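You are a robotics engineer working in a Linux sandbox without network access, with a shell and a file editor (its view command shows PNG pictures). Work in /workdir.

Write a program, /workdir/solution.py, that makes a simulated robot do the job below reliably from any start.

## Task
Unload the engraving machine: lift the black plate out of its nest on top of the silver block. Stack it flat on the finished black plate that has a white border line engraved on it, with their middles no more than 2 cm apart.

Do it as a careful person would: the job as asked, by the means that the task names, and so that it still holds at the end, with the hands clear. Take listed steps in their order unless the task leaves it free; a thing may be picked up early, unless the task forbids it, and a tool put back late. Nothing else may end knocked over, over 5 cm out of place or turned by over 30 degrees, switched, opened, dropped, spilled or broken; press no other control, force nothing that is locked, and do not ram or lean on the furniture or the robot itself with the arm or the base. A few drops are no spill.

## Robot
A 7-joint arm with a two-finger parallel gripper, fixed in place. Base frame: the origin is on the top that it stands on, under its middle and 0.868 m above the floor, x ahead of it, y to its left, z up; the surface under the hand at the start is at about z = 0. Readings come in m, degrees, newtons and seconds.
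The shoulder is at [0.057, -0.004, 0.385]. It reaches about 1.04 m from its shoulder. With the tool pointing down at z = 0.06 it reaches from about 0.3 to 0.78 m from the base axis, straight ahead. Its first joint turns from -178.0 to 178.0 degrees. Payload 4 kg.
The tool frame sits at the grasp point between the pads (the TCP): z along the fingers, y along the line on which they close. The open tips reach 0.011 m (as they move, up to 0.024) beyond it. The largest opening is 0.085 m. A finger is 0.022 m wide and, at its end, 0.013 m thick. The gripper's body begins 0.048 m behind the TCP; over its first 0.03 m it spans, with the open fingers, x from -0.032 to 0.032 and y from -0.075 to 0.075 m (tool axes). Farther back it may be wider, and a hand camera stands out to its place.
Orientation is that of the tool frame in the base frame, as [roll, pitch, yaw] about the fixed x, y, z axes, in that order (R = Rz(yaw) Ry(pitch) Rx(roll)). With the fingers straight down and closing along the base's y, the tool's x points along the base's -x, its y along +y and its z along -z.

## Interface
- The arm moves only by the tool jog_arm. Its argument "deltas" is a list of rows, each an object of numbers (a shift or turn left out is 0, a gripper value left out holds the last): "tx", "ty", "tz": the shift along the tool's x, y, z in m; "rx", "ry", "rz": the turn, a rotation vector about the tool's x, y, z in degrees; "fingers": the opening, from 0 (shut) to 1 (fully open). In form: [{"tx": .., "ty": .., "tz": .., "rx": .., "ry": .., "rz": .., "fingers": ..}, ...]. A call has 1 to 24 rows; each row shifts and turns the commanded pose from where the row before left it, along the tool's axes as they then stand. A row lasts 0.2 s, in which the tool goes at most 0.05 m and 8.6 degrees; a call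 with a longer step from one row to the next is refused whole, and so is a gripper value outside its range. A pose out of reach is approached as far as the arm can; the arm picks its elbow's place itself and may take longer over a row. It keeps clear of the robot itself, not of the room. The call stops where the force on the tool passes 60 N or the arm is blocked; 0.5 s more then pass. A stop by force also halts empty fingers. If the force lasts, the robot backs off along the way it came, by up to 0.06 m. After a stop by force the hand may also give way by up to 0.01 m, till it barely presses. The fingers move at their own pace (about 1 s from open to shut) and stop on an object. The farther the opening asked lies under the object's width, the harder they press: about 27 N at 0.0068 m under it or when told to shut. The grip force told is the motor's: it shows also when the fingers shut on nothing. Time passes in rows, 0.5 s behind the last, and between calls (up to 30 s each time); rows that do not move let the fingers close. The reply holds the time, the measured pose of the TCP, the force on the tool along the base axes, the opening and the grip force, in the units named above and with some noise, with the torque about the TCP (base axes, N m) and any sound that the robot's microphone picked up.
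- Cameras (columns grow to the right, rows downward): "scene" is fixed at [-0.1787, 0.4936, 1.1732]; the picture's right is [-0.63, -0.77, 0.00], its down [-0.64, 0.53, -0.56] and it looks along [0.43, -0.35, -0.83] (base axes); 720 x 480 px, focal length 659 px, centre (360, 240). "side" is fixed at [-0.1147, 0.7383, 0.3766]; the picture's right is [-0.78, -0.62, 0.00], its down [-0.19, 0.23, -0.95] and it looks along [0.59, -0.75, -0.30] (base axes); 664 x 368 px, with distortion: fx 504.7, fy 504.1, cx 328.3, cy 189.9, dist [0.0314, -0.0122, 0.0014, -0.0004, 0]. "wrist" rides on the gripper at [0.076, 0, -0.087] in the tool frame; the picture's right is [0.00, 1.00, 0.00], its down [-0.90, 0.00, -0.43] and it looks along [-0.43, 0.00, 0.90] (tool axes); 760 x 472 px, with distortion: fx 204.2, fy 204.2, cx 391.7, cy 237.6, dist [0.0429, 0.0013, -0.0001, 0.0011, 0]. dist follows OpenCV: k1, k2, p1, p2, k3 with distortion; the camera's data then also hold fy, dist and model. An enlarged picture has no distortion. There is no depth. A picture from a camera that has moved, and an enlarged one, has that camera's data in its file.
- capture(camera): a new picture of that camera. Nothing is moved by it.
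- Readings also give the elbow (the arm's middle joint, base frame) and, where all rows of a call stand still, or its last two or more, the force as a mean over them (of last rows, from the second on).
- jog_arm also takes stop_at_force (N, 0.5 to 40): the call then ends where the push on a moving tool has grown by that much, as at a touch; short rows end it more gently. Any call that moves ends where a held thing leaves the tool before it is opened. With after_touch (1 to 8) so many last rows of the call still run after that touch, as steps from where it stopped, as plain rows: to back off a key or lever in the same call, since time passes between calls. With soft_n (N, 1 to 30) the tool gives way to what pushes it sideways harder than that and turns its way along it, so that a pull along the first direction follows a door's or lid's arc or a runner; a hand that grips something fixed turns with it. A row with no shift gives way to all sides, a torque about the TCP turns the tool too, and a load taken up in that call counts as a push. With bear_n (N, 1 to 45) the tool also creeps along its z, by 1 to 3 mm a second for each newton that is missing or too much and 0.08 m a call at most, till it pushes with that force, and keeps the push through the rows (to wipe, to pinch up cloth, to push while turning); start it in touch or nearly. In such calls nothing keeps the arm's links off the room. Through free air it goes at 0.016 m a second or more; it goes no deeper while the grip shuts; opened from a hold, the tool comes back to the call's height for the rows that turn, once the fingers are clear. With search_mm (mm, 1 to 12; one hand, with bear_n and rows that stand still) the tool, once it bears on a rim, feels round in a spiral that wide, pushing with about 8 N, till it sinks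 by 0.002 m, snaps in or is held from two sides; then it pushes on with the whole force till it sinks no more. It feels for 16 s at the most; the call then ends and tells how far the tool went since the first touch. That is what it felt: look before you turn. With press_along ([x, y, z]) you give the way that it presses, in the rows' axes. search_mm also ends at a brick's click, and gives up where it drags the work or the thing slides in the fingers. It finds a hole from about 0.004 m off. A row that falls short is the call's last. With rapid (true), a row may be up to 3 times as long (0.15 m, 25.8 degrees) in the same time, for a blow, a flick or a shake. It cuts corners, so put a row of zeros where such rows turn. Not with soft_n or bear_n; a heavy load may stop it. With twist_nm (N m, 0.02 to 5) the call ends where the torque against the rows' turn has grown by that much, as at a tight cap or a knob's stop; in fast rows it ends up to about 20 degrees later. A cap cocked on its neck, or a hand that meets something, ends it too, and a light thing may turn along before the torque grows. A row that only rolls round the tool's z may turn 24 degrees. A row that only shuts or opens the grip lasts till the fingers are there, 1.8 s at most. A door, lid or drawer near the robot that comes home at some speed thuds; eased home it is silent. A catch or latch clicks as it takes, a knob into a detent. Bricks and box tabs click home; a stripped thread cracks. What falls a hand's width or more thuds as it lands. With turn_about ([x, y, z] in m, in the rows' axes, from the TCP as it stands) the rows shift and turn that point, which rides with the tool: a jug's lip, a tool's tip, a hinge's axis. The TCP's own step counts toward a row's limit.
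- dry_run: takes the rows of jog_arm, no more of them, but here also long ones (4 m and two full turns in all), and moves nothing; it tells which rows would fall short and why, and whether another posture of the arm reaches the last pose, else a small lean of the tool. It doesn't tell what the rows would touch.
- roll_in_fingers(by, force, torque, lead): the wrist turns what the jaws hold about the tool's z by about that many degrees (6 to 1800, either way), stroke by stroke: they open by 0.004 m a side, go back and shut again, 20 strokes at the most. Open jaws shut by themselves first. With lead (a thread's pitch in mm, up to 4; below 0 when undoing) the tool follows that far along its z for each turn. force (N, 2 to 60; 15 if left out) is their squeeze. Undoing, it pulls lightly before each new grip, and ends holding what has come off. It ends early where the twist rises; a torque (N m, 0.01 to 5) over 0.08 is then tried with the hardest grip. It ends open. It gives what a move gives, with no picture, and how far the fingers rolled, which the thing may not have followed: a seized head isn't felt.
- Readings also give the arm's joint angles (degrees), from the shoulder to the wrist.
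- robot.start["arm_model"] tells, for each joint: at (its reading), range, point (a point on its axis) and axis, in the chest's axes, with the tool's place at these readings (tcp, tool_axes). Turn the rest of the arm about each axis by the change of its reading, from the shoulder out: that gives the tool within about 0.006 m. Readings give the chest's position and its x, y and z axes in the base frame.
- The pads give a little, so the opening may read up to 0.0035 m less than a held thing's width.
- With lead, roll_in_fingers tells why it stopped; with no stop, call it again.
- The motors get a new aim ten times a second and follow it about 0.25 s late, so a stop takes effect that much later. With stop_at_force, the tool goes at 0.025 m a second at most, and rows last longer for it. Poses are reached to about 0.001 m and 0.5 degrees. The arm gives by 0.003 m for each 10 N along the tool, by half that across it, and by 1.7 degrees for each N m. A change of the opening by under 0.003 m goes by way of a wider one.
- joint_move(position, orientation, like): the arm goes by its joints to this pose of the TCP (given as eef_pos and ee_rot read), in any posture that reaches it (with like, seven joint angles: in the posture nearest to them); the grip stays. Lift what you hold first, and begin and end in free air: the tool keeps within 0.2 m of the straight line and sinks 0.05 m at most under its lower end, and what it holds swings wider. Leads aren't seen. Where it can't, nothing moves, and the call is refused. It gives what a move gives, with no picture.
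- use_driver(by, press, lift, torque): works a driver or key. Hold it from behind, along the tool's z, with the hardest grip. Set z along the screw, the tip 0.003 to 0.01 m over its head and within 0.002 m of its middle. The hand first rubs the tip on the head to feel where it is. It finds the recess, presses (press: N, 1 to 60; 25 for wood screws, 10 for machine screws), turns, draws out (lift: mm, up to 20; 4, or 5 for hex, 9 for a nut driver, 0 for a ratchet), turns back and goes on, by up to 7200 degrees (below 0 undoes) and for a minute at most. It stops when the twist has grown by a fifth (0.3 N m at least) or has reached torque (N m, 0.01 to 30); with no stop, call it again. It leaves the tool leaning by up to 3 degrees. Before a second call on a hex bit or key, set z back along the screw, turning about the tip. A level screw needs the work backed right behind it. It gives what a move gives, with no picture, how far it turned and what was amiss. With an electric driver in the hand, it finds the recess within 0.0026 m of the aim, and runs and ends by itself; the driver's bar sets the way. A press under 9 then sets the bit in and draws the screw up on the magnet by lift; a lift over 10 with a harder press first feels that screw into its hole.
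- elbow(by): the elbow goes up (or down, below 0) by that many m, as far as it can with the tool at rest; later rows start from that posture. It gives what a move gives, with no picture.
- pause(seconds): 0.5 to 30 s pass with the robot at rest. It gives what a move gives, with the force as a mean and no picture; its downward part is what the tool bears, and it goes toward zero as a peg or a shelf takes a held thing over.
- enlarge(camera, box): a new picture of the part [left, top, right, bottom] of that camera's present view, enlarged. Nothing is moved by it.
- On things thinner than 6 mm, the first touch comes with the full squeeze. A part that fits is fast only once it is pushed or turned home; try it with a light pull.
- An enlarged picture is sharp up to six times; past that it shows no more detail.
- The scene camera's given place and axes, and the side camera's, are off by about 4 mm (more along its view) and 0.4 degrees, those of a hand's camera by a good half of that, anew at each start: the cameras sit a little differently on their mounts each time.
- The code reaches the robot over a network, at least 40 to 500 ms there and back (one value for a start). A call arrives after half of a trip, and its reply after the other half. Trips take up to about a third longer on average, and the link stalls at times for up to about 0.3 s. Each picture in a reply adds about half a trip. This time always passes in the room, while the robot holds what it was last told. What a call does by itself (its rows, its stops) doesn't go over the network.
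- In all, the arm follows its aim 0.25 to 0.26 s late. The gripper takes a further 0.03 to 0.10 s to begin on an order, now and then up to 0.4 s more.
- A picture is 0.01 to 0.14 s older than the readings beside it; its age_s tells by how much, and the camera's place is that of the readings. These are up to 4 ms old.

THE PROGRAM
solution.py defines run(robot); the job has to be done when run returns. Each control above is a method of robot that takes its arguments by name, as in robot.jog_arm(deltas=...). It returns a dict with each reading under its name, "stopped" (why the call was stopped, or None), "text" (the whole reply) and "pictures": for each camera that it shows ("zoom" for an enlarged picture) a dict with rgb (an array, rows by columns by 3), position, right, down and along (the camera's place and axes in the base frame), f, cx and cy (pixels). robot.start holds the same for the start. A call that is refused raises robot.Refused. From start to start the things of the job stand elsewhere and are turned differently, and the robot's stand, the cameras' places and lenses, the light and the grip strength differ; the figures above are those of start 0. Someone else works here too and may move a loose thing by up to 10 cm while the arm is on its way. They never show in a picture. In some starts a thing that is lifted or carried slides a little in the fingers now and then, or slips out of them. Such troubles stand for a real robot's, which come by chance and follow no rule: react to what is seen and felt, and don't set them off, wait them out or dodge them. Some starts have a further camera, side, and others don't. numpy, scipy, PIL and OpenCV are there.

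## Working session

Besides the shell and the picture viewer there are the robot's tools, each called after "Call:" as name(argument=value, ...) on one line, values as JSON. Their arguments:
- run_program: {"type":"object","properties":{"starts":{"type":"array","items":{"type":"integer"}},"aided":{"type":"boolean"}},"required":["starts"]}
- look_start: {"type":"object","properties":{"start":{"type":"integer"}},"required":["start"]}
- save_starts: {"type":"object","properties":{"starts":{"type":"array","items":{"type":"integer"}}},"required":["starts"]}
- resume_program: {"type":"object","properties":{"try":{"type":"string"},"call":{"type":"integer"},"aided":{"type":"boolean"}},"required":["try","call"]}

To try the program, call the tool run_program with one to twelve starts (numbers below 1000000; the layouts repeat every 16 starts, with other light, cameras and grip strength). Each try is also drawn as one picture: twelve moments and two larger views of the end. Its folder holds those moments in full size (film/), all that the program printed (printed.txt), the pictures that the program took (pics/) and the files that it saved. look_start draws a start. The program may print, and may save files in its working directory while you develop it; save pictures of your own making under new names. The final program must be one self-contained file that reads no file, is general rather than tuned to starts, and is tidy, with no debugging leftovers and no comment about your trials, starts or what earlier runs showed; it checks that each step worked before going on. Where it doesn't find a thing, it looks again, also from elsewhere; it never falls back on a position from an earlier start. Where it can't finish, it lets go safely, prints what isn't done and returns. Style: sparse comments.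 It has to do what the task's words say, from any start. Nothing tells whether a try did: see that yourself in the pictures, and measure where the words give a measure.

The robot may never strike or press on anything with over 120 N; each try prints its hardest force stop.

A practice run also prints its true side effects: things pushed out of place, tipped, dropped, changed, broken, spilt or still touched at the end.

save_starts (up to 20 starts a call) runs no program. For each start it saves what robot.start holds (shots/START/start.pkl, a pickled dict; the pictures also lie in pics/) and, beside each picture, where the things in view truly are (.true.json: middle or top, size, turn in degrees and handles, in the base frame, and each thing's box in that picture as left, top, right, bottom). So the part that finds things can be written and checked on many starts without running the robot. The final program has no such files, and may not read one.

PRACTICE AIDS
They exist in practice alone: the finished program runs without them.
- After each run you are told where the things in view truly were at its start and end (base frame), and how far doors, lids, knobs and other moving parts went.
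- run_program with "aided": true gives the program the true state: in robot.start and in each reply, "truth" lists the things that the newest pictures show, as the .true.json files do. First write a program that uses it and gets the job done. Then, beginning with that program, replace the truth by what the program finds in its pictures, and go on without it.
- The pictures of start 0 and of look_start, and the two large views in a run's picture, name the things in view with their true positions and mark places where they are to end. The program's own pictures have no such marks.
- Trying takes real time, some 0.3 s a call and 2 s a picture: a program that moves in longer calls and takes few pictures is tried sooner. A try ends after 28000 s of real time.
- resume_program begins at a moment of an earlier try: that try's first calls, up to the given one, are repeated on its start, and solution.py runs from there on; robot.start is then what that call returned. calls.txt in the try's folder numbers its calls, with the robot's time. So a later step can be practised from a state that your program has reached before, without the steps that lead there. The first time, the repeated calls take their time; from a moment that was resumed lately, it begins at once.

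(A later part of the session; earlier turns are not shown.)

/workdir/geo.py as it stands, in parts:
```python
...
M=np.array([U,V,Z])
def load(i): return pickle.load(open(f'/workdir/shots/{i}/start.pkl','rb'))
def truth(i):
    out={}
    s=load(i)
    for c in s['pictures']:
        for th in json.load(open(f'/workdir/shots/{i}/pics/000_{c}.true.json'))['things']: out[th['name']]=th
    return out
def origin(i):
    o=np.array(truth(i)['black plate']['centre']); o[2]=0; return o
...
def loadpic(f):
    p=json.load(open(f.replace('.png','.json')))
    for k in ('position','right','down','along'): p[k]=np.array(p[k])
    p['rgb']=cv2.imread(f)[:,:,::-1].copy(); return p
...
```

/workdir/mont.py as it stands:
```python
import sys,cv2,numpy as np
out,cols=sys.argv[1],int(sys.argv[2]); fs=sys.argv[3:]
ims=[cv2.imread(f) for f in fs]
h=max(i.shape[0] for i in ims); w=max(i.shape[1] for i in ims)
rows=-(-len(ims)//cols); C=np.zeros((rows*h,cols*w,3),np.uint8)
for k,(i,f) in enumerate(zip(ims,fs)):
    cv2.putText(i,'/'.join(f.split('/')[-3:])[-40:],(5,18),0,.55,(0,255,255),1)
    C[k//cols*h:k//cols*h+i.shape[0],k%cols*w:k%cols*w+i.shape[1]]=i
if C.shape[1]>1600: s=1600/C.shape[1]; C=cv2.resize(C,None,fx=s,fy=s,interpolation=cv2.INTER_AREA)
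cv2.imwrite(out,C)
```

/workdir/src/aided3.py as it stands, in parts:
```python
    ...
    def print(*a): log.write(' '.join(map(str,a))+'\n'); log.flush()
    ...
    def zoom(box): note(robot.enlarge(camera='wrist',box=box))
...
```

View /tmp/m.png

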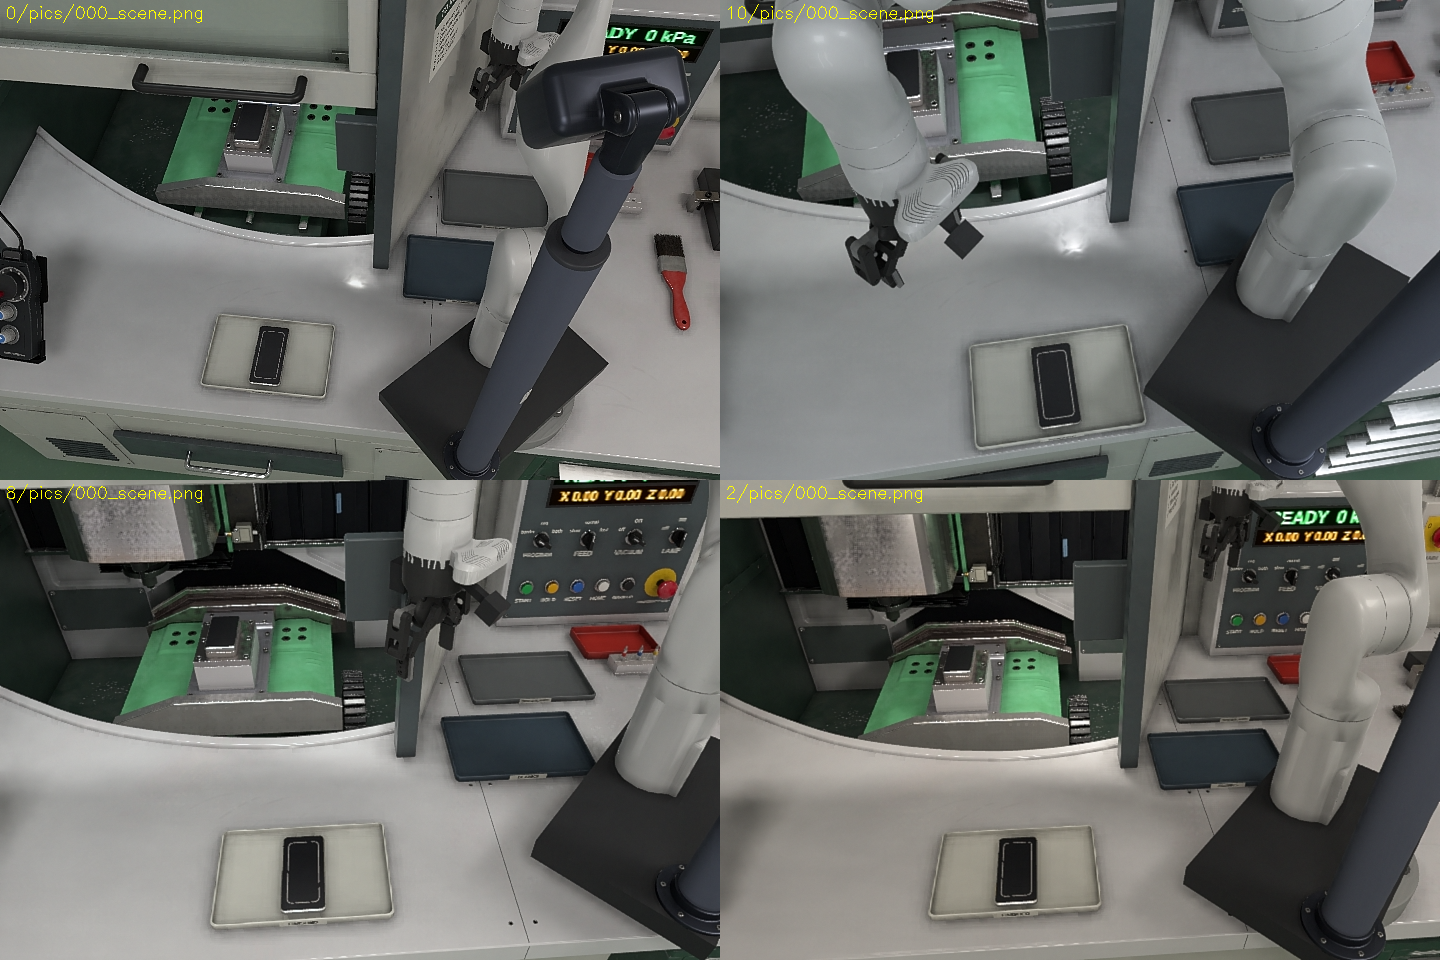

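View /tmp/m2.png

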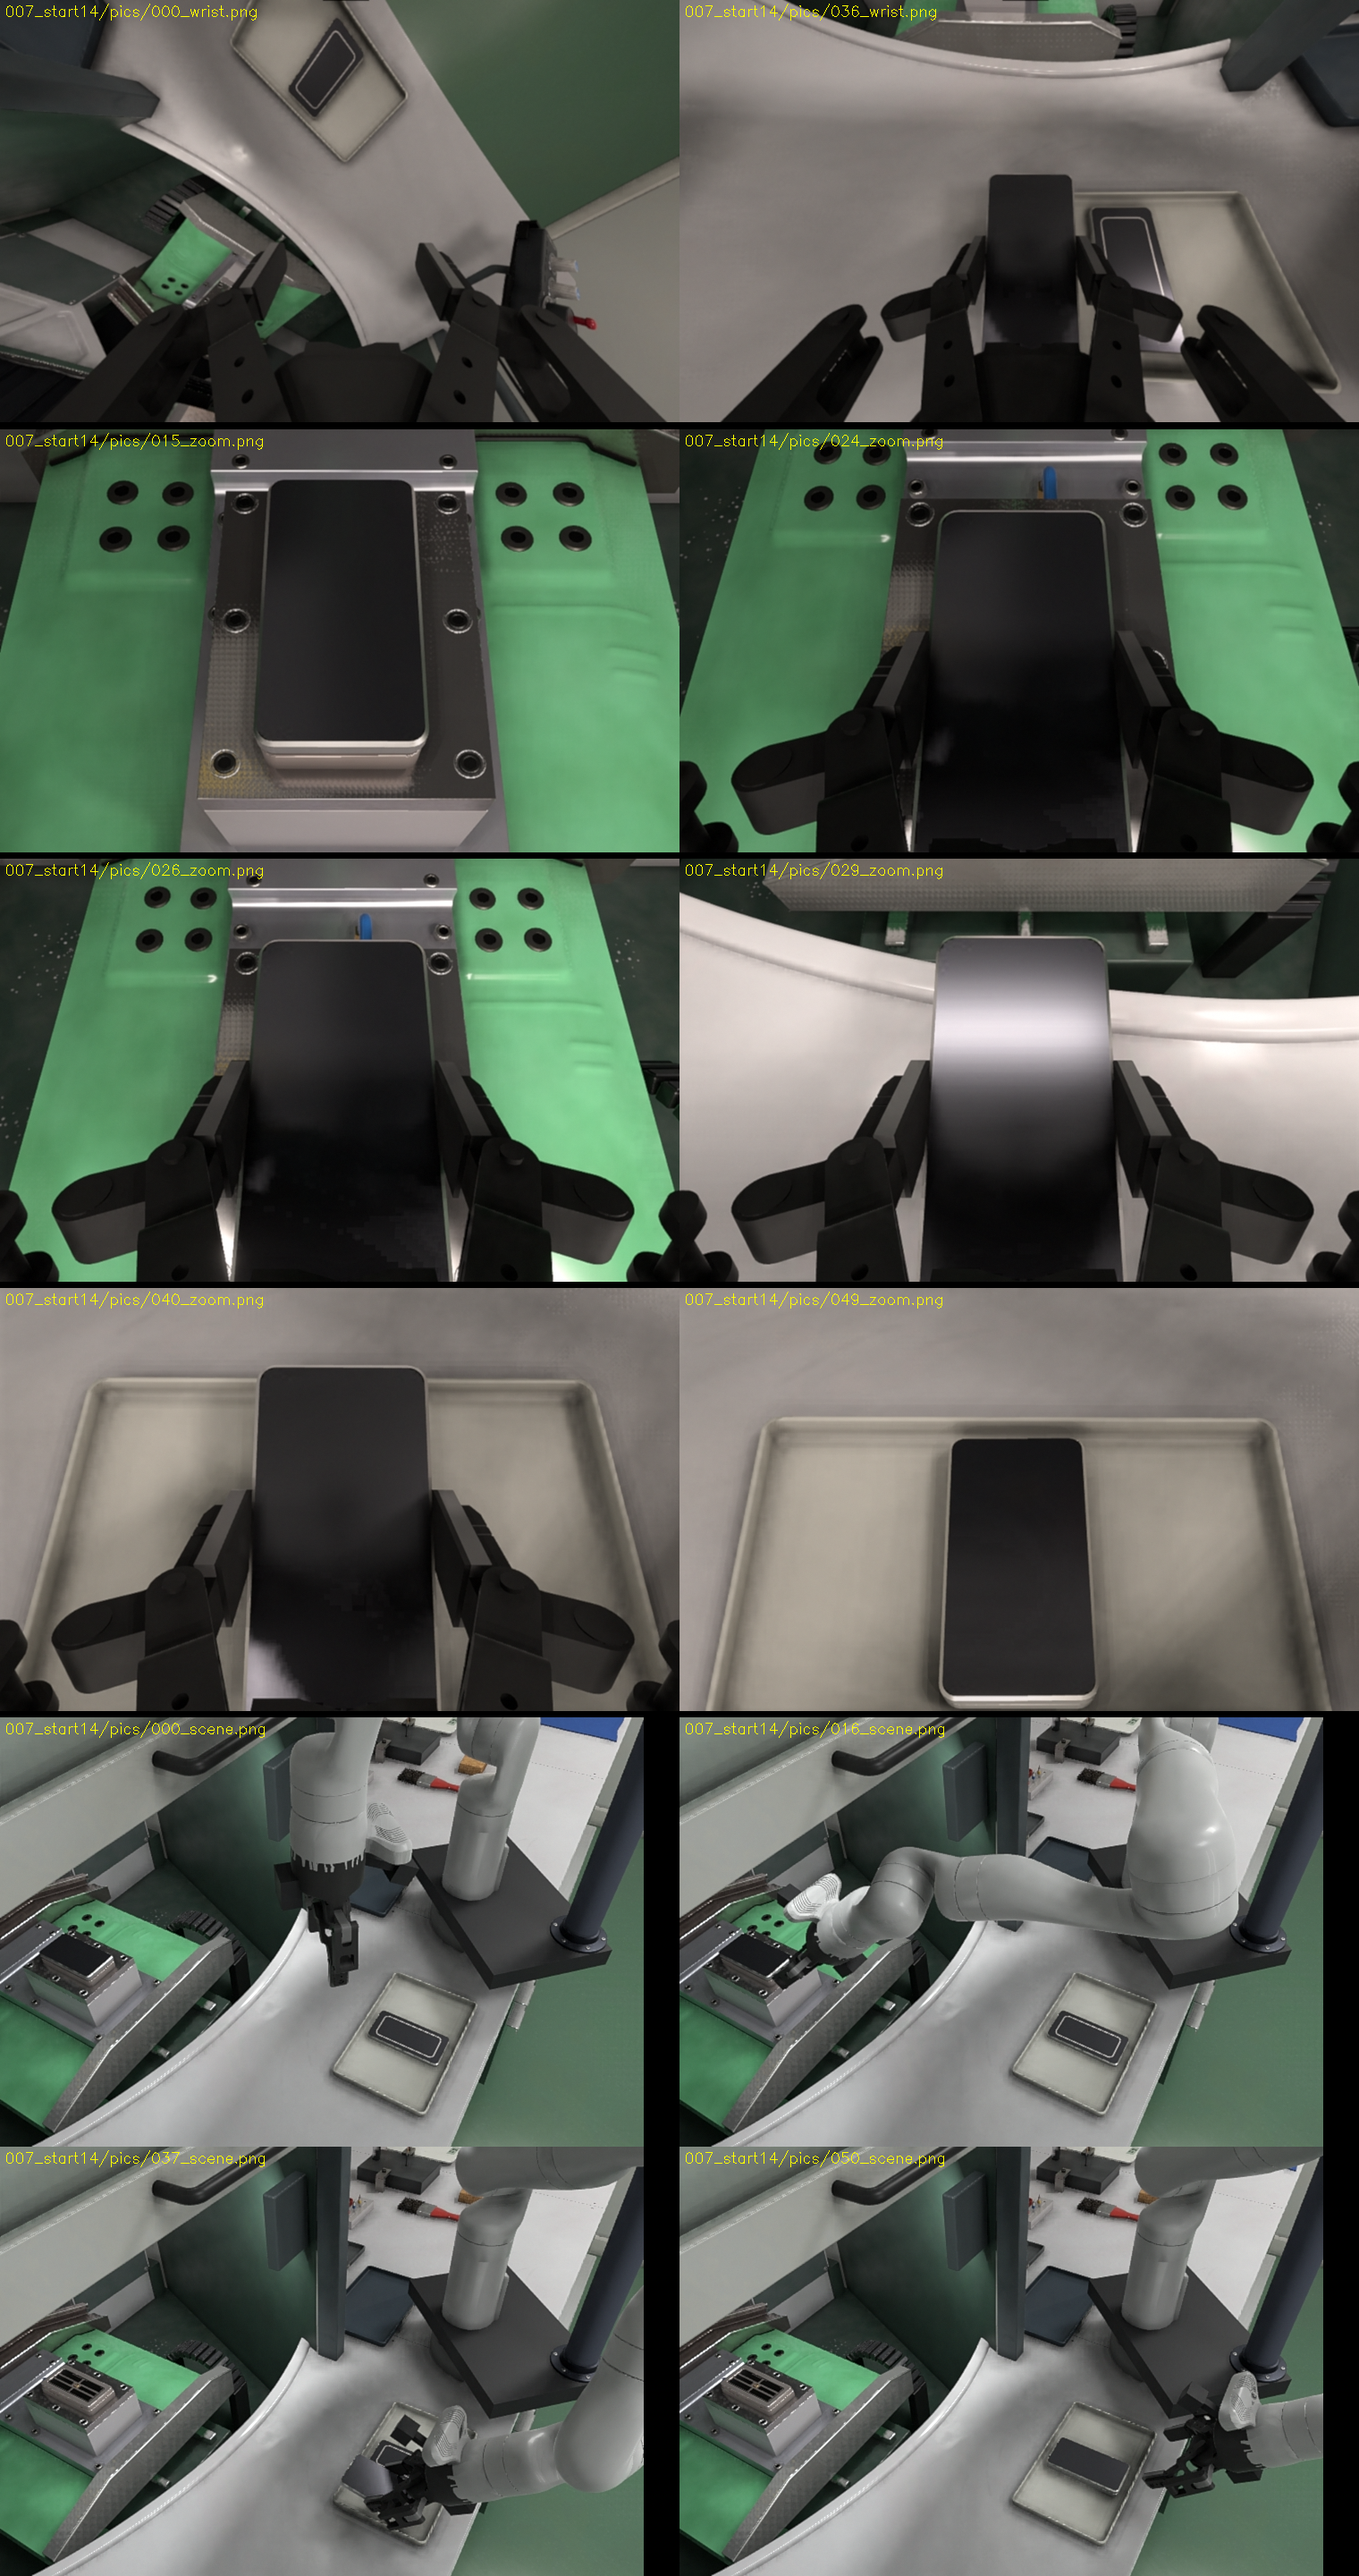

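Call:
save_starts(starts=[16,17,18,19,20,21,22,23,24,25,26,27,28,29,30,31])

```text
shots/16: start.pkl, pics/000_scene.true.json, pics/000_wrist.true.json, pics/000_side.true.json
shots/17: start.pkl, pics/000_scene.true.json, pics/000_wrist.true.json, pics/000_side.true.json
shots/18: start.pkl, pics/000_scene.true.json, pics/000_wrist.true.json, pics/000_side.true.json
shots/19: start.pkl, pics/000_scene.true.json, pics/000_wrist.true.json, pics/000_side.true.json
shots/20: start.pkl, pics/000_scene.true.json, pics/000_wrist.true.json, pics/000_side.true.json
shots/21: start.pkl, pics/000_scene.true.json, pics/000_wrist.true.json, pics/000_side.true.json
shots/22: start.pkl, pics/000_scene.true.json, pics/000_wrist.true.json, pics/000_side.true.json
shots/23: start.pkl, pics/000_scene.true.json, pics/000_wrist.true.json, pics/000_side.true.json
shots/24: start.pkl, pics/000_scene.true.json, pics/000_wrist.true.json, pics/000_side.true.json
shots/25: start.pkl, pics/000_scene.true.json, pics/000_wrist.true.json, pics/000_side.true.json
shots/26: start.pkl, pics/000_scene.true.json, pics/000_wrist.true.json, pics/000_side.true.json
shots/27: start.pkl, pics/000_scene.true.json, pics/000_wrist.true.json, pics/000_side.true.json
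shots/28: start.pkl, pics/000_scene.true.json, pics/000_wrist.true.json, pics/000_side.true.json
shots/29: start.pkl, pics/000_scene.true.json, pics/000_wrist.true.json, pics/000_side.true.json
shots/30: start.pkl, pics/000_scene.true.json, pics/000_wrist.true.json, pics/000_side.true.json
shots/31: start.pkl, pics/000_scene.true.json, pics/000_wrist.true.json, pics/000_side.true.json
```

```bash
cd /workdir; nproc; python - <<'E'
from geo import *
s=load(0)
for c,p in s['pictures'].items(): print(c,{k:(v if k!='rgb' else v.shape) for k,v in p.items()})
print([k for k in s])
E
cat runs/007_start14/pics/015_zoom.json; python mont.py /tmp/m.png 3 runs/005_start1/film/*  2>/dev/null; ls runs/005_start1/film runs/005_start1/pics
```

```text
2
scene {'position': array([-0.1787,  0.4936,  1.1732]), 'right': array([-0.6335, -0.7737,  0.    ]), 'down': array([-0.6415,  0.5253, -0.5591]), 'along': array([ 0.4326, -0.3542, -0.8291]), 'f': 659.4, 'cx': 360.0, 'cy': 240.0, 'age_s': 0.103, 'rgb': (480, 720, 3)}
wrist {'position': array([ 0.3106, -0.2964,  0.3676]), 'right': array([ 0.0001,  1.    , -0.0013]), 'down': array([0.9031, 0.0005, 0.4294]), 'along': array([ 0.4294, -0.0012, -0.9031]), 'f': 204.2, 'cx': 391.7, 'cy': 237.6, 'fy': 204.2, 'dist': array([ 0.0429,  0.0013, -0.0001,  0.0011,  0.    ]), 'model': 'radial', 'age_s': 0.106, 'rgb': (472, 760, 3)}
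side {'position': array([-0.1147,  0.7383,  0.3766]), 'right': array([-0.783, -0.622,  0.   ]), 'down': array([-0.1851,  0.233 , -0.9547]), 'along': array([ 0.5938, -0.7476, -0.2976]), 'f': 504.7, 'cx': 328.3, 'cy': 189.9, 'fy': 504.1, 'dist': array([ 0.0314, -0.0122,  0.0014, -0.0004,  0.    ]), 'model': 'radial', 'age_s': 0.102, 'rgb': (368, 664, 3)}
['stopped', 'text', 'time', 'eef_pos', 'ee_rot', 'contact_force', 'moment', 'gripper_width', 'grasp_force', 'joint angles', 'elbow', 'chest position', 'chest axes', 'pictures', 'arm_model']
{"position": [0.6572, 0.0436, 0.2249], "right": [-0.7061, -0.7081, -0.001], "down": [-0.6674, 0.6659, -0.3335], "along": [0.2369, -0.2348, -0.9428], "f": 613.2, "cx": 379.7, "cy": 405.4, "age_s": 0.023}runs/005_start1/film:
00_0s.png
01_6s.png
02_12s.png
03_18s.png
04_22s.png
05_27s.png
06_33s.png
07_41s.png
08_46s.png
09_52s.png
10_58s.png
11_58s.png

runs/005_start1/pics:
000_scene.json
000_scene.png
000_side.json
000_side.png
000_wrist.json
000_wrist.png
010_scene.json
010_scene.png
018_wrist.json
018_wrist.png
019_zoom.json
019_zoom.png
035_wrist.json
035_wrist.png
039_wrist.json
039_wrist.png
040_zoom.json
040_zoom.png
041_side.json
041_side.png
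043_wrist.json
043_wrist.png
045_wrist.json
045_wrist.png
046_zoom.json
046_zoom.png
```

```bash
cd /workdir; cat > src/see.py <<'E'


class View:
    """A picture as log brightness, read at points of the room."""

    def __init__(self, picture):
        self.position = np.array(picture['position'])
        self.axes = np.array([picture['right'], picture['down'], picture['along']])
        self.focal = np.array([picture['f'], picture.get('fy', picture['f'])])
        self.middle = np.array([picture['cx'], picture['cy']])
        self.dist = picture.get('dist', np.zeros(5))
        self.size = np.array(picture['rgb'].shape[1::-1])
        self.light = cv2.GaussianBlur(np.log(picture['rgb'].mean(2, dtype=np.float32) + 20), (0, 0), 0.7)

    def project(self, points):
        k1, k2, p1, p2, k3 = self.dist
        local = (points - self.position) @ self.axes.T
        xy = local[..., :2] / np.maximum(local[..., 2:], 1e-4)
        r2 = np.minimum((xy ** 2).sum(-1, keepdims=True), 6)
        scale = 1 + r2 * (k1 + r2 * (k2 + r2 * k3)) + 2 * (xy @ [p2, p1])[..., None]
        return (xy * scale + r2 * [p2, p1]) * self.focal + self.middle

    def read(self, pixels):
        where = np.clip(pixels - 0.5, -10, 5000).astype(np.float32)
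        return cv2.remap(self.light, where, None, cv2.INTER_LINEAR, borderValue=np.nan)

    def pixel_size(self, point):
        return abs((point - self.position) @ self.axes[2]) / self.focal[0]


def outlines(view, middle, reach, count):
    """The likeliest level, plate-sized rectangles round a point, at its height."""
    step = 0.002
    n = int((reach + HALF[0]) / step)
    grid = np.stack([*np.meshgrid(*[np.arange(-n, n + 1)] * 2), np.zeros((2 * n + 1,) * 2)], -1)
    pixels = view.project(middle + step * grid / 1.0)
    flat = cv2.GaussianBlur(view.read(pixels), (0, 0), 0.7)
    gx, gy = (np.nan_to_num(cv2.Sobel(flat, -1, *order, scale=1 / 8)) for order in ((1, 0), (0, 1)))
    energy = gx ** 2 + gy ** 2 + 0.03 ** 2
    busy = np.where(np.isnan(flat), 1, 1 - 0.03 ** 2 / energy).astype(np.float32)
    a, b = np.round(HALF / step).astype(int)
    best, yaws = np.full(flat.shape, -1, np.float32), np.zeros(flat.shape)
    wide = int(2.83 * n)
    for yaw in np.arange(0, 180, 4.0):
        turn = cv2.getRotationMatrix2D((n, n), yaw, 1) + [[0, 0, wide // 2 - n]] * 2
        c, s = turn[0, :2]
        sides = []
        for g, size, shift, axis in ((c * gx + s * gy, (1, 2 * b - 4), a, 1), (c * gy - s * gx, (2 * a - 4, 1), b, 0)):
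            edge = cv2.warpAffine((g * np.abs(g) / energy).astype(np.float32), turn, (wide, wide))
            for sign in (1, -1):
                rise = cv2.dilate(np.maximum(sign * edge, -0.5 * sign * edge), np.ones((1, 3) if axis else (3, 1)))
                sides.append(np.roll(cv2.blur(rise, size), -sign * shift, axis))
        inner = cv2.blur(cv2.warpAffine(busy, turn, (wide, wide), borderValue=1), (2 * a - 15, 2 * b - 15))
        score = np.mean(np.sqrt(np.maximum(sides, 0)), 0) ** 2 - 0.7 * inner
        score = cv2.warpAffine(score, turn, flat.shape, flags=cv2.WARP_INVERSE_MAP)
        yaws[score > best] = np.radians(yaw)
        best = np.maximum(best, score)
    peaks = np.argwhere((best == cv2.dilate(best, np.ones((15, 15)))) & (best > 0.15))
    peaks = sorted(map(tuple, peaks), key=lambda k: -best[k])[:count]
    return [(middle + step * grid[k], yaws[k], best[k]) for k in peaks]
E
cat > tsee.py <<'E'
import time
from geo import *
exec(open('src/arm.py').read()); HALF=np.array([.0588,.0288])
exec(open('src/see.py').read())
for i in map(int,sys.argv[1:]):
    s=load(i); t=truth(i); out=f'{i:3d}'
    for cam in ('scene','wrist'):
      for name,z in (('black plate',.056),('engraved plate',.011)):
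        c=np.array(t[name]['centre']); t0=time.time()
        v=View(s['pictures'][cam]); L=outlines(v,np.array([.5,.1,z]),.5,12)
        k=[j for j,l in enumerate(L) if np.linalg.norm((l[0]-c)[:2])<.02]
        out+=f' | {cam[0]}{name[0]} '+(f'#{k[0]} {L[k[0]][2]:.2f} y{np.degrees(L[k[0]][1]):.0f} e{np.linalg.norm((L[k[0]][0]-c)[:2])*1000:2.0f}' if k else '--              ')+f' (top {L[0][2] if L else 0:.2f})'
    print(out,f'{time.time()-t0:.1f}s')
E
python tsee.py $(seq 0 31)
```

```text
  0 | sb #1 0.81 y136 e15 (top 0.92) | se #0 0.95 y136 e11 (top 0.95) | wb --               (top 0.42) | we --               (top 0.35) 2.7s
  1 | sb #0 0.90 y136 e12 (top 0.90) | se #0 0.91 y136 e 8 (top 0.91) | wb --               (top 0.81) | we #0 0.93 y136 e 2 (top 0.93) 2.5s
  2 | sb --               (top 0.90) | se #0 0.94 y136 e13 (top 0.94) | wb --               (top 0.42) | we --               (top 0.36) 2.3s
  3 | sb #1 0.84 y136 e 6 (top 0.88) | se #0 0.93 y136 e 4 (top 0.93) | wb --               (top 0.72) | we #0 0.90 y136 e 4 (top 0.90) 2.3s
  4 | sb #0 0.94 y136 e11 (top 0.94) | se #1 0.95 y136 e 6 (top 0.95) | wb --               (top 0.78) | we #0 0.91 y136 e 2 (top 0.91) 2.6s
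  5 | sb #1 0.81 y136 e14 (top 0.90) | se #0 0.95 y136 e11 (top 0.95) | wb #2 0.42 y136 e 4 (top 0.49) | we #0 0.46 y136 e11 (top 0.46) 2.4s
  6 | sb #0 0.95 y136 e 9 (top 0.95) | se #1 0.83 y136 e 6 (top 0.92) | wb --               (top 0.81) | we #0 0.94 y136 e 3 (top 0.94) 2.6s
  7 | sb #0 0.93 y136 e 9 (top 0.93) | se #1 0.90 y136 e 3 (top 0.94) | wb #0 0.86 y136 e 2 (top 0.86) | we #1 0.48 y136 e 3 (top 0.80) 2.7s
  8 | sb #0 0.92 y136 e 8 (top 0.92) | se #1 0.92 y136 e 6 (top 0.92) | wb --               (top 0.75) | we #0 0.93 y136 e 1 (top 0.93) 3.3s
  9 | sb #0 0.88 y136 e 5 (top 0.88) | se #0 0.91 y136 e 6 (top 0.91) | wb --               (top 0.40) | we #0 0.65 y132 e 7 (top 0.65) 2.5s
 10 | sb #1 0.61 y136 e13 (top 0.88) | se #0 0.95 y136 e 7 (top 0.95) | wb --               (top 0.77) | we #0 0.92 y136 e 1 (top 0.92) 2.6s
 11 | sb #0 0.89 y136 e13 (top 0.89) | se #0 0.92 y136 e 6 (top 0.92) | wb --               (top 0.76) | we #0 0.91 y136 e 2 (top 0.91) 2.7s
 12 | sb #0 0.94 y136 e10 (top 0.94) | se #1 0.92 y136 e 7 (top 0.94) | wb --               (top 0.80) | we #0 0.93 y136 e 1 (top 0.93) 2.8s
 13 | sb #0 0.91 y136 e 7 (top 0.91) | se #0 0.92 y136 e 4 (top 0.92) | wb --               (top 0.82) | we #0 0.93 y136 e 3 (top 0.93) 2.9s
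 14 | sb #0 0.94 y136 e 3 (top 0.94) | se #1 0.91 y136 e 5 (top 0.94) | wb --               (top 0.77) | we #0 0.92 y136 e 1 (top 0.92) 3.0s
 15 | sb #0 0.93 y136 e 5 (top 0.93) | se #0 0.95 y136 e 1 (top 0.95) | wb --               (top 0.77) | we #0 0.91 y136 e 2 (top 0.91) 2.6s
 16 | sb --               (top 0.91) | se #0 0.94 y136 e12 (top 0.94) | wb --               (top 0.60) | we #0 0.76 y136 e 7 (top 0.76) 2.6s
 17 | sb #0 0.93 y136 e14 (top 0.93) | se #0 0.92 y136 e12 (top 0.92) | wb --               (top 0.78) | we #0 0.92 y136 e 0 (top 0.92) 2.2s
 18 | sb #2 0.85 y136 e 6 (top 0.89) | se #0 0.95 y136 e 3 (top 0.95) | wb --               (top 0.43) | we --               (top 0.35) 2.4s
 19 | sb #0 0.53 y132 e12 (top 0.53) | se #1 0.34 y132 e16 (top 0.44) | wb --               (top 0.78) | we #0 0.92 y136 e 1 (top 0.92) 2.3s
 20 | sb #1 0.85 y136 e 4 (top 0.85) | se #0 0.94 y136 e 2 (top 0.94) | wb --               (top 0.82) | we #0 0.93 y136 e 2 (top 0.93) 2.6s
 21 | sb #1 0.75 y136 e 6 (top 0.93) | se #0 0.96 y136 e 4 (top 0.96) | wb --               (top 0.80) | we #0 0.92 y136 e 4 (top 0.92) 2.3s
 22 | sb #0 0.92 y136 e12 (top 0.92) | se #1 0.93 y136 e 7 (top 0.94) | wb --               (top 0.80) | we #0 0.92 y136 e 1 (top 0.92) 2.4s
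 23 | sb #0 0.87 y136 e 6 (top 0.87) | se #0 0.92 y136 e 6 (top 0.92) | wb --               (top 0.75) | we #0 0.83 y136 e 1 (top 0.83) 3.1s
 24 | sb #0 0.94 y136 e 3 (top 0.94) | se #2 0.88 y136 e 1 (top 0.93) | wb --               (top 0.77) | we #0 0.93 y136 e 1 (top 0.93) 2.9s
 25 | sb #0 0.92 y136 e 9 (top 0.92) | se #0 0.94 y136 e 8 (top 0.94) | wb #8 0.34 y140 e11 (top 0.79) | we #0 0.89 y136 e 2 (top 0.89) 2.8s
 26 | sb #0 0.93 y136 e13 (top 0.93) | se #0 0.96 y136 e 6 (top 0.96) | wb --               (top 0.71) | we #0 0.91 y136 e 1 (top 0.91) 3.2s
 27 | sb #0 0.93 y136 e 9 (top 0.93) | se #0 0.94 y136 e 4 (top 0.94) | wb --               (top 0.79) | we #0 0.91 y136 e 2 (top 0.91) 3.3s
 28 | sb #1 0.78 y136 e 7 (top 0.90) | se #0 0.94 y136 e 5 (top 0.94) | wb --               (top 0.76) | we #0 0.91 y136 e 1 (top 0.91) 2.8s
 29 | sb #0 0.90 y136 e 2 (top 0.90) | se #0 0.93 y136 e 2 (top 0.93) | wb --               (top 0.78) | we #0 0.92 y136 e 2 (top 0.92) 2.9s
 30 | sb #1 0.76 y136 e 6 (top 0.87) | se #0 0.91 y136 e10 (top 0.91) | wb --               (top 0.75) | we #0 0.91 y136 e 1 (top 0.91) 3.0s
 31 | sb #2 0.45 y136 e 9 (top 0.75) | se #0 0.71 y136 e 3 (top 0.71) | wb --               (top 0.78) | we #0 0.91 y136 e 4 (top 0.91) 3.0s
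```

```bash
cd /workdir; python mont.py /tmp/m.png 2 shots/{16,19,31,5}/pics/000_scene.png; python - <<'E'
from geo import *
for i in range(32):
    s=load(i); o=origin(i); p=s['pictures']['scene']; t=truth(i)
    print(i,len(s['pictures']),M@(p['position']-o),round(p['f']),M@(np.array(s['eef_pos'])-o),'nest',o[:2],'fin',(M@(np.array(t['engraved plate']['centre'])-o))[:2],t['engraved plate']['yaw']) if i>=16 or i==2 else 0
E
```

```text
2 3 [-1.0658 -0.1966  0.6496] 541 [-0.0881 -0.5327  0.2804] nest [0.826 0.018] fin [-0.5515 -0.1386] -135.0
16 3 [-1.0252 -0.1071  0.6783] 590 [-0.2137 -0.4804  0.2845] nest [0.826 0.018] fin [-0.5515 -0.1428] -135.0
17 3 [-0.7915  0.4405  0.5927] 602 [-0.4996 -0.0706  0.2804] nest [ 0.79  -0.017] fin [-0.5508 -0.1478] -135.0
18 3 [-0.9202 -0.2051  0.8289] 571 [-0.0879 -0.5325  0.2803] nest [0.826 0.018] fin [-0.5515 -0.1386] -135.0
19 3 [ 0.4228 -0.3247  0.6602] 630 [-0.4985 -0.0706  0.2805] nest [ 0.79  -0.017] fin [-0.577  -0.1966] -135.0
20 3 [-0.898  -0.1954  0.825 ] 584 [-0.5419 -0.0556  0.334 ] nest [ 0.79  -0.017] fin [-0.5508 -0.1365] -135.0
21 3 [-1.1358 -0.3598  1.1124] 659 [-0.4973 -0.0705  0.2805] nest [ 0.79  -0.017] fin [-0.5742 -0.1966] -135.0
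22 3 [-0.7144  0.3048  0.7654] 659 [-0.6056 -0.1189  0.3294] nest [0.826 0.018] fin [-0.5176 -0.1966] -135.0
23 3 [-1.3147 -0.0194  0.9245] 659 [-0.2696 -0.4283  0.2802] nest [0.861 0.053] fin [-0.601  -0.1966] -135.0
24 3 [-0.9293  0.1892  0.6365] 588 [-0.6126 -0.2752  0.2461] nest [0.861 0.124] fin [-0.5508 -0.1648] -135.0
25 3 [-0.752   0.2494  0.7968] 637 [-0.4622 -0.1143  0.312 ] nest [0.861 0.054] fin [-0.5508 -0.1605] -135.0
26 3 [-0.8451  0.0733  0.8736] 658 [-0.5023 -0.0701  0.2806] nest [ 0.79  -0.017] fin [-0.5883 -0.1966] -135.0
27 3 [-0.8947  0.1668  0.7404] 625 [-0.5025 -0.0703  0.2805] nest [ 0.79  -0.017] fin [-0.5508 -0.1336] -135.0
28 3 [-1.1457 -0.1624  1.0909] 659 [-0.4762 -0.0226  0.2804] nest [ 0.755 -0.053] fin [-0.5515 -0.1556] -135.0
29 3 [-0.7442  0.4227  0.6647] 648 [-0.5009 -0.0703  0.2806] nest [ 0.79  -0.017] fin [-0.5501 -0.1414] -135.0
30 3 [-1.1539 -0.3002  1.0732] 659 [-0.476  -0.0225  0.2803] nest [ 0.755 -0.053] fin [-0.5515 -0.1556] -135.0
31 3 [ 0.4057 -0.1578  0.6804] 537 [-0.5231 -0.1297  0.3067] nest [ 0.79  -0.017] fin [-0.5508 -0.1421] -135.0
```

View /tmp/m.png

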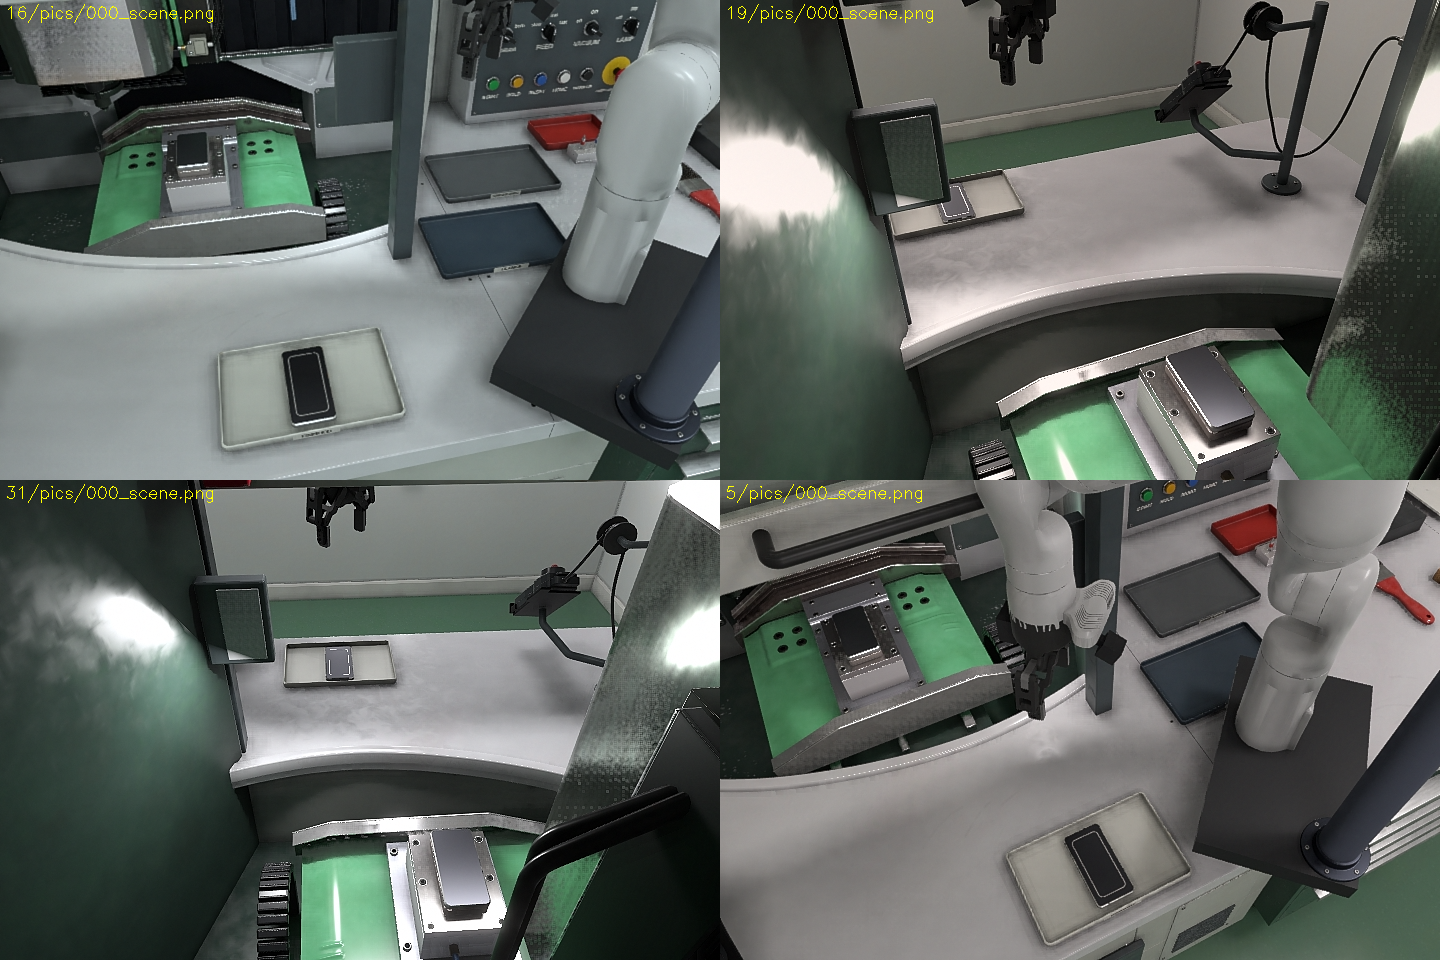

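```bash
cd /workdir; cat > src/head.py <<'E'
import cv2
import numpy as np
from scipy.optimize import least_squares, minimize
from scipy.spatial.transform import Rotation as Rot

UP = np.array([0.0, 0.0, 1.0])
HALF = np.array([0.0588, 0.0288])
BORDER = np.array([0.0485, 0.021])
E
cat > src/fit.py <<'E'


def rounded_rectangle(half, radius):
    """Points round it and their outward normals."""
    a, b = half - radius
    quarter = [(s, b, np.pi / 2) for s in np.linspace(0.002, a, 14)] + [(a, s, 0) for s in np.linspace(0.002, b, 9)]
    x, y, angle = np.array(quarter + [(a, b, np.pi / 4)]).T
    normals = np.c_[np.cos(angle), np.sin(angle), 0 * x]
    points = np.c_[x, y, 0 * x] + radius * normals
    mirrors = [(1, 1, 0), (-1, 1, 0), (-1, -1, 0), (1, -1, 0)]
    return np.vstack([points * m for m in mirrors]), np.vstack([normals * m for m in mirrors])


class Plate:
    """A plate's top face: its middle, and its axes (long, short, up) as columns."""

    OUTLINE = rounded_rectangle(HALF, 0.005)
    LINE = rounded_rectangle(BORDER, 0.006)

    def __init__(self, middle, axes):
        self.middle, self.axes = middle, axes

    def points(self, local):
        return self.middle + local @ self.axes.T

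    def moved(self, x):
        return Plate(self.middle + self.axes @ x[:3], self.axes @ Rot.from_rotvec(x[3:]).as_matrix())

    def edges(self, view, inside, outside):
        """The first clear step in brightness met on the way out across the outline, in pixels."""
        points, normals = self.OUTLINE
        at = view.project(self.points(points))
        along = view.project(self.points(points + 1e-3 * np.cross(UP, normals))) - at
        along /= np.linalg.norm(along, axis=1, keepdims=True) + 1e-9
        across = along[:, ::-1] * [1, -1]
        scale = ((view.project(self.points(points + 1e-3 * normals)) - at) * across).sum(1, keepdims=True) / 1e-3
        across, scale = across * np.sign(scale), np.abs(scale)
        t = np.arange(-40, 40.1, 0.5)
        line = at[:, None] + t[:, None] * across[:, None]
        profile = np.mean([view.read(line + s * along[:, None]) for s in (-1.5, 0, 1.5)], 0)
        step = np.nan_to_num(np.abs(np.roll(profile, -2, 1) - np.roll(profile, 2, 1)))
        before, after = np.roll(step, 1, 1), np.roll(step, -1, 1)
        window = (t > -np.clip(inside * scale, 2, 38)) & (t < np.clip(outside * scale, 2, 38))
        strongest = (step * window).max(1, keepdims=True)
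        peaks = window & (step >= before) & (step > after) & (step > np.maximum(0.05, 0.2 * strongest))
        k = np.arange(len(at)), peaks.argmax(1)
        offset = t[k[1]] + 0.25 * (after - before)[k] / np.maximum((2 * step - before - after)[k], 1e-6)
        return at, across, np.where(peaks.any(1), offset, np.nan), scale[:, 0]

    def fitted(self, view, leeway, windows=(0.005, 0.004, 0.0025, 0.0015)):
        """The plate laid on the picture's edges; leeway is how far each of its six freedoms may be off."""
        x = np.zeros(6)
        for window in windows:
            at, across, offset, scale = self.moved(x).edges(view, window, window)
            seen = np.isfinite(offset)
            if seen.sum() < 20:
                break
            soft = np.maximum(0.7, 0.25 * window * scale[seen])

            def misfit(y):
                miss = ((view.project(self.moved(y).points(self.OUTLINE[0])) - at) * across).sum(1)[seen] - offset[seen]
                return np.r_[np.sign(miss) * soft * np.sqrt(np.log1p((miss / soft) ** 2)), 1.5 * y / leeway]

            x = least_squares(misfit, x, x_scale=leeway, max_nfev=15).x
        return self.moved(x).judged(view)

    def judged(self, view):
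        """Notes the shares of the outline and of the border line that show, and of the face that is smooth."""
        _, _, offset, scale = self.edges(view, 0.005, 0.002)
        self.outline = np.mean(np.abs(np.nan_to_num(offset, nan=99)) < np.maximum(0.8, 0.0005 * scale))
        points, normals = self.LINE
        profile = view.read(view.project(self.points(points[:, None] + np.linspace(-0.0035, 0.0035, 15)[:, None] * normals[:, None])))
        self.line = np.mean(profile[:, 4:11].max(1) - profile[:, [0, -1]].max(1) > 0.06)
        grid = np.stack(np.meshgrid(np.arange(-0.042, 0.0421, 0.002), np.arange(-0.016, 0.0161, 0.002), 0), -1)[:, :, 0]
        face = view.read(view.project(self.points(grid)))
        self.smooth = np.mean(np.abs(cv2.Laplacian(face, -1))[1:-1, 1:-1] < 0.15)
        return self
E
python - <<'E'
s=open('/workdir/src/see.py').read()
s=s.replace("    return [(middle + step * grid[k], yaws[k], best[k]) for k in peaks]","    return [Plate(middle + step * grid[k], Rot.from_rotvec(yaws[k] * UP).as_matrix()) for k in peaks]").replace(' / 1.0)',')')
open('/workdir/src/see.py','w').write(s)
E
cat > dev.py <<'E'
import time,glob
from geo import *
for f in ('head','see','fit'): exec(open(f'/workdir/src/{f}.py').read())
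def desc(p,c=None):
    yaw=np.degrees(np.arctan2(p.axes[1,0],p.axes[0,0]))%180
    tilt=np.degrees(np.arccos(min(1,p.axes[2,2])))
    return f"{(M@(p.middle-(c if c is not None else 0))*1000).round(1)} y{yaw:.1f} t{tilt:.1f} o{p.outline:.2f} l{p.line:.2f} s{p.smooth:.2f}"
def draw(pic,plates,name):
    im=pic['rgb'][:,:,::-1].copy(); v=View(pic)
    for p in plates:
        for q in v.project(p.points(p.OUTLINE[0])): cv2.circle(im,tuple(int(round(a-.5)) for a in np.clip(q,-99,9999)),1,(0,0,255),-1)
    cv2.imwrite(name,im)
E
cat > tfit.py <<'E'
from dev import *
LEE=np.array([.05,.05,.01,.03,.03,.3])
for d in sorted(glob.glob('runs/007_start*')):
    i=int(d.split('start')[1]); t=truth(i); zs=sorted(glob.glob(d+'/pics/*zoom.png'))
    for f,name,z in ((zs[0],'black plate',.056),(zs[-1],'engraved plate',.018)):
        c=np.array(t[name]['centre']); c[2]=z; v=View(loadpic(f)); t0=time.time()
        L=[p.fitted(v,LEE) for p in outlines(v,c,.03,2)]
        print(i,name[0],' || '.join(desc(p,c) for p in L),f'{time.time()-t0:.2f}')
    for f in sorted(glob.glob(d+'/pics/*wrist.png'))[1:]:
        c=np.array(t['engraved plate']['centre']); c[2]=.011; v=View(loadpic(f)); t0=time.time()
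        L=[p.fitted(v,LEE) for p in outlines(v,c,.12,3)]
        print(i,'hover',' || '.join(desc(p,c) for p in L),f'{time.time()-t0:.2f}')
E
python tfit.py
```

```text
1 b [ 0.6 -1.1 -1.9] y135.0 t0.1 o0.89 l0.00 s1.00 || [ 0.6 -1.1 -1.9] y135.0 t0.1 o0.89 l0.00 s1.00 0.32
1 e [ 1.4 -1.9 -2.7] y134.7 t0.5 o1.00 l0.00 s1.00 || [ 24.7 -34.2  14.4] y44.7 t1.5 o0.44 l0.10 s0.93 0.27
1 hover [ 44.3 102.6  -8.6] y136.3 t0.3 o0.44 l0.00 s1.00 || [ 45.3  71.6 -10. ] y134.2 t0.4 o0.43 l0.00 s1.00 || [ 0.3 -2.7 -2.9] y134.6 t0.7 o0.61 l0.56 s0.84 0.69
10 b [ 1.6 -0.1 -4.1] y134.8 t0.4 o0.89 l0.00 s1.00 0.19
10 e [ 2.2  0.1 -4.6] y135.2 t0.7 o0.99 l0.00 s1.00 || [ 32.3 -30.9  -0.3] y43.7 t3.4 o0.22 l0.00 s0.93 0.27
10 hover [32.9 79.7  6.4] y135.1 t0.4 o0.45 l0.00 s1.00 || [12.2  2.1  0.5] y134.5 t1.5 o0.51 l0.40 s0.83 || [12.2  2.   0.4] y134.5 t1.6 o0.51 l0.40 s0.83 0.65
11 b [ 0.7 -1.8  3.1] y135.0 t0.2 o0.92 l0.00 s1.00 0.15
11 e  0.09
11 hover  0.35
12 b [ 1.7 -1.1  0.8] y135.0 t0.2 o0.90 l0.00 s1.00 0.19
12 e [ 1.7 -1.8  0.5] y135.0 t0.3 o1.00 l0.00 s1.00 || [ 37.8 -32.2  -0.1] y44.3 t2.4 o0.24 l0.04 s0.94 0.28
12 hover [  6.2  -3.  -12. ] y135.8 t1.0 o0.46 l0.19 s0.83 || [34.7 99.7  7.6] y134.8 t0.2 o0.40 l0.00 s1.00 || [ 40.9 101.9  -2.2] y134.9 t0.1 o0.41 l0.00 s1.00 0.46
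13 b [ 1.3 -0.6  0.1] y134.8 t0.1 o0.84 l0.00 s1.00 0.14
13 e [ 1.2 -0.3 -0.5] y134.9 t0.3 o0.98 l0.00 s1.00 || [ 34.9 -30.8  -0.3] y44.0 t2.8 o0.25 l0.01 s0.94 0.18
13 hover [-0.4 -1.6 -0.5] y135.4 t0.1 o0.56 l0.60 s0.84 || [34.8 77.6  5.2] y135.2 t0.1 o0.41 l0.00 s1.00 || [33.1 78.4  8.6] y135.2 t0.2 o0.42 l0.00 s1.00 0.47
14 b [-0.2 -1.1 -0.9] y135.0 t0.1 o0.93 l0.00 s1.00 || [-0.2 -1.1 -0.9] y135.0 t0.0 o0.93 l0.00 s1.00 0.17
14 e [ 8.9 -0.2 -2. ] y135.5 t0.9 o0.68 l0.00 s1.00 || [ 29.3 -30.2   5.6] y46.3 t4.8 o0.24 l0.06 s0.94 0.22
14 hover [ 38.8 101.3  -1.8] y136.7 t0.6 o0.48 l0.00 s1.00 || [ 5.1 -2.8 -2.2] y135.5 t0.1 o0.45 l0.36 s0.85 || [64.3 77.2 -5.4] y29.4 t0.2 o0.05 l0.01 s0.93 0.53
15 b [ 1.4 -0.3 -1.3] y135.0 t0.2 o0.92 l0.00 s1.00 0.16
15 e [ 1.  -0.3 -1.9] y135.0 t0.4 o1.00 l0.00 s1.00 || [ 1.  -0.3 -1.9] y135.0 t0.4 o1.00 l0.00 s1.00 0.19
15 hover [-0.3 -1.5 -1.1] y134.8 t0.4 o0.59 l0.57 s0.85 || [ 35.9 102.1   0.5] y134.9 t0.3 o0.40 l0.00 s1.00 || [31.6 78.   7.7] y135.3 t0.1 o0.46 l0.00 s1.00 0.51
4 b [ 3.2  1.1 -4.8] y134.9 t0.4 o0.93 l0.00 s1.00 0.19
4 e [ 3.4  0.8 -5.8] y134.9 t0.6 o1.00 l0.00 s1.00 || [ 24.9 -32.   13.6] y44.9 t1.4 o0.46 l0.14 s0.95 0.28
4 hover [ 2.1  2.9 -8.4] y130.0 t1.0 o0.30 l0.46 s0.85 || [38.4 80.3 -1. ] y134.9 t0.2 o0.39 l0.00 s1.00 || [ 33.  101.7   7.7] y135.0 t0.4 o0.43 l0.00 s1.00 0.64
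6 b [1.6 3.6 0.1] y135.0 t0.4 o0.90 l0.00 s1.00 0.18
6 e [ 1.5  3.3 -0.7] y134.8 t0.6 o0.99 l0.00 s1.00 || [ 30.6 -27.    1.4] y44.9 t0.8 o0.36 l0.00 s0.95 0.23
6 hover [ 1.8  2.  -1.1] y135.2 t0.6 o0.64 l0.64 s0.86 || [ 33.8 106.5   7. ] y134.8 t0.6 o0.41 l0.00 s1.00 || [36.3 82.2  2.9] y135.0 t0.3 o0.46 l0.00 s1.00 0.62
7 b [ 1.6  2.4 -0.3] y134.9 t0.4 o0.92 l0.00 s1.00 0.18
7 e [ 2.7  2.7 -1.3] y135.1 t0.7 o0.99 l0.00 s1.00 0.18
7 hover [12.2  4.2  3.1] y135.3 t1.2 o0.36 l0.38 s0.83 || [9.  2.4 0.1] y134.2 t1.0 o0.39 l0.42 s0.83 || [ 44.6 108.7  -5.3] y135.9 t0.1 o0.39 l0.00 s1.00 0.82
```

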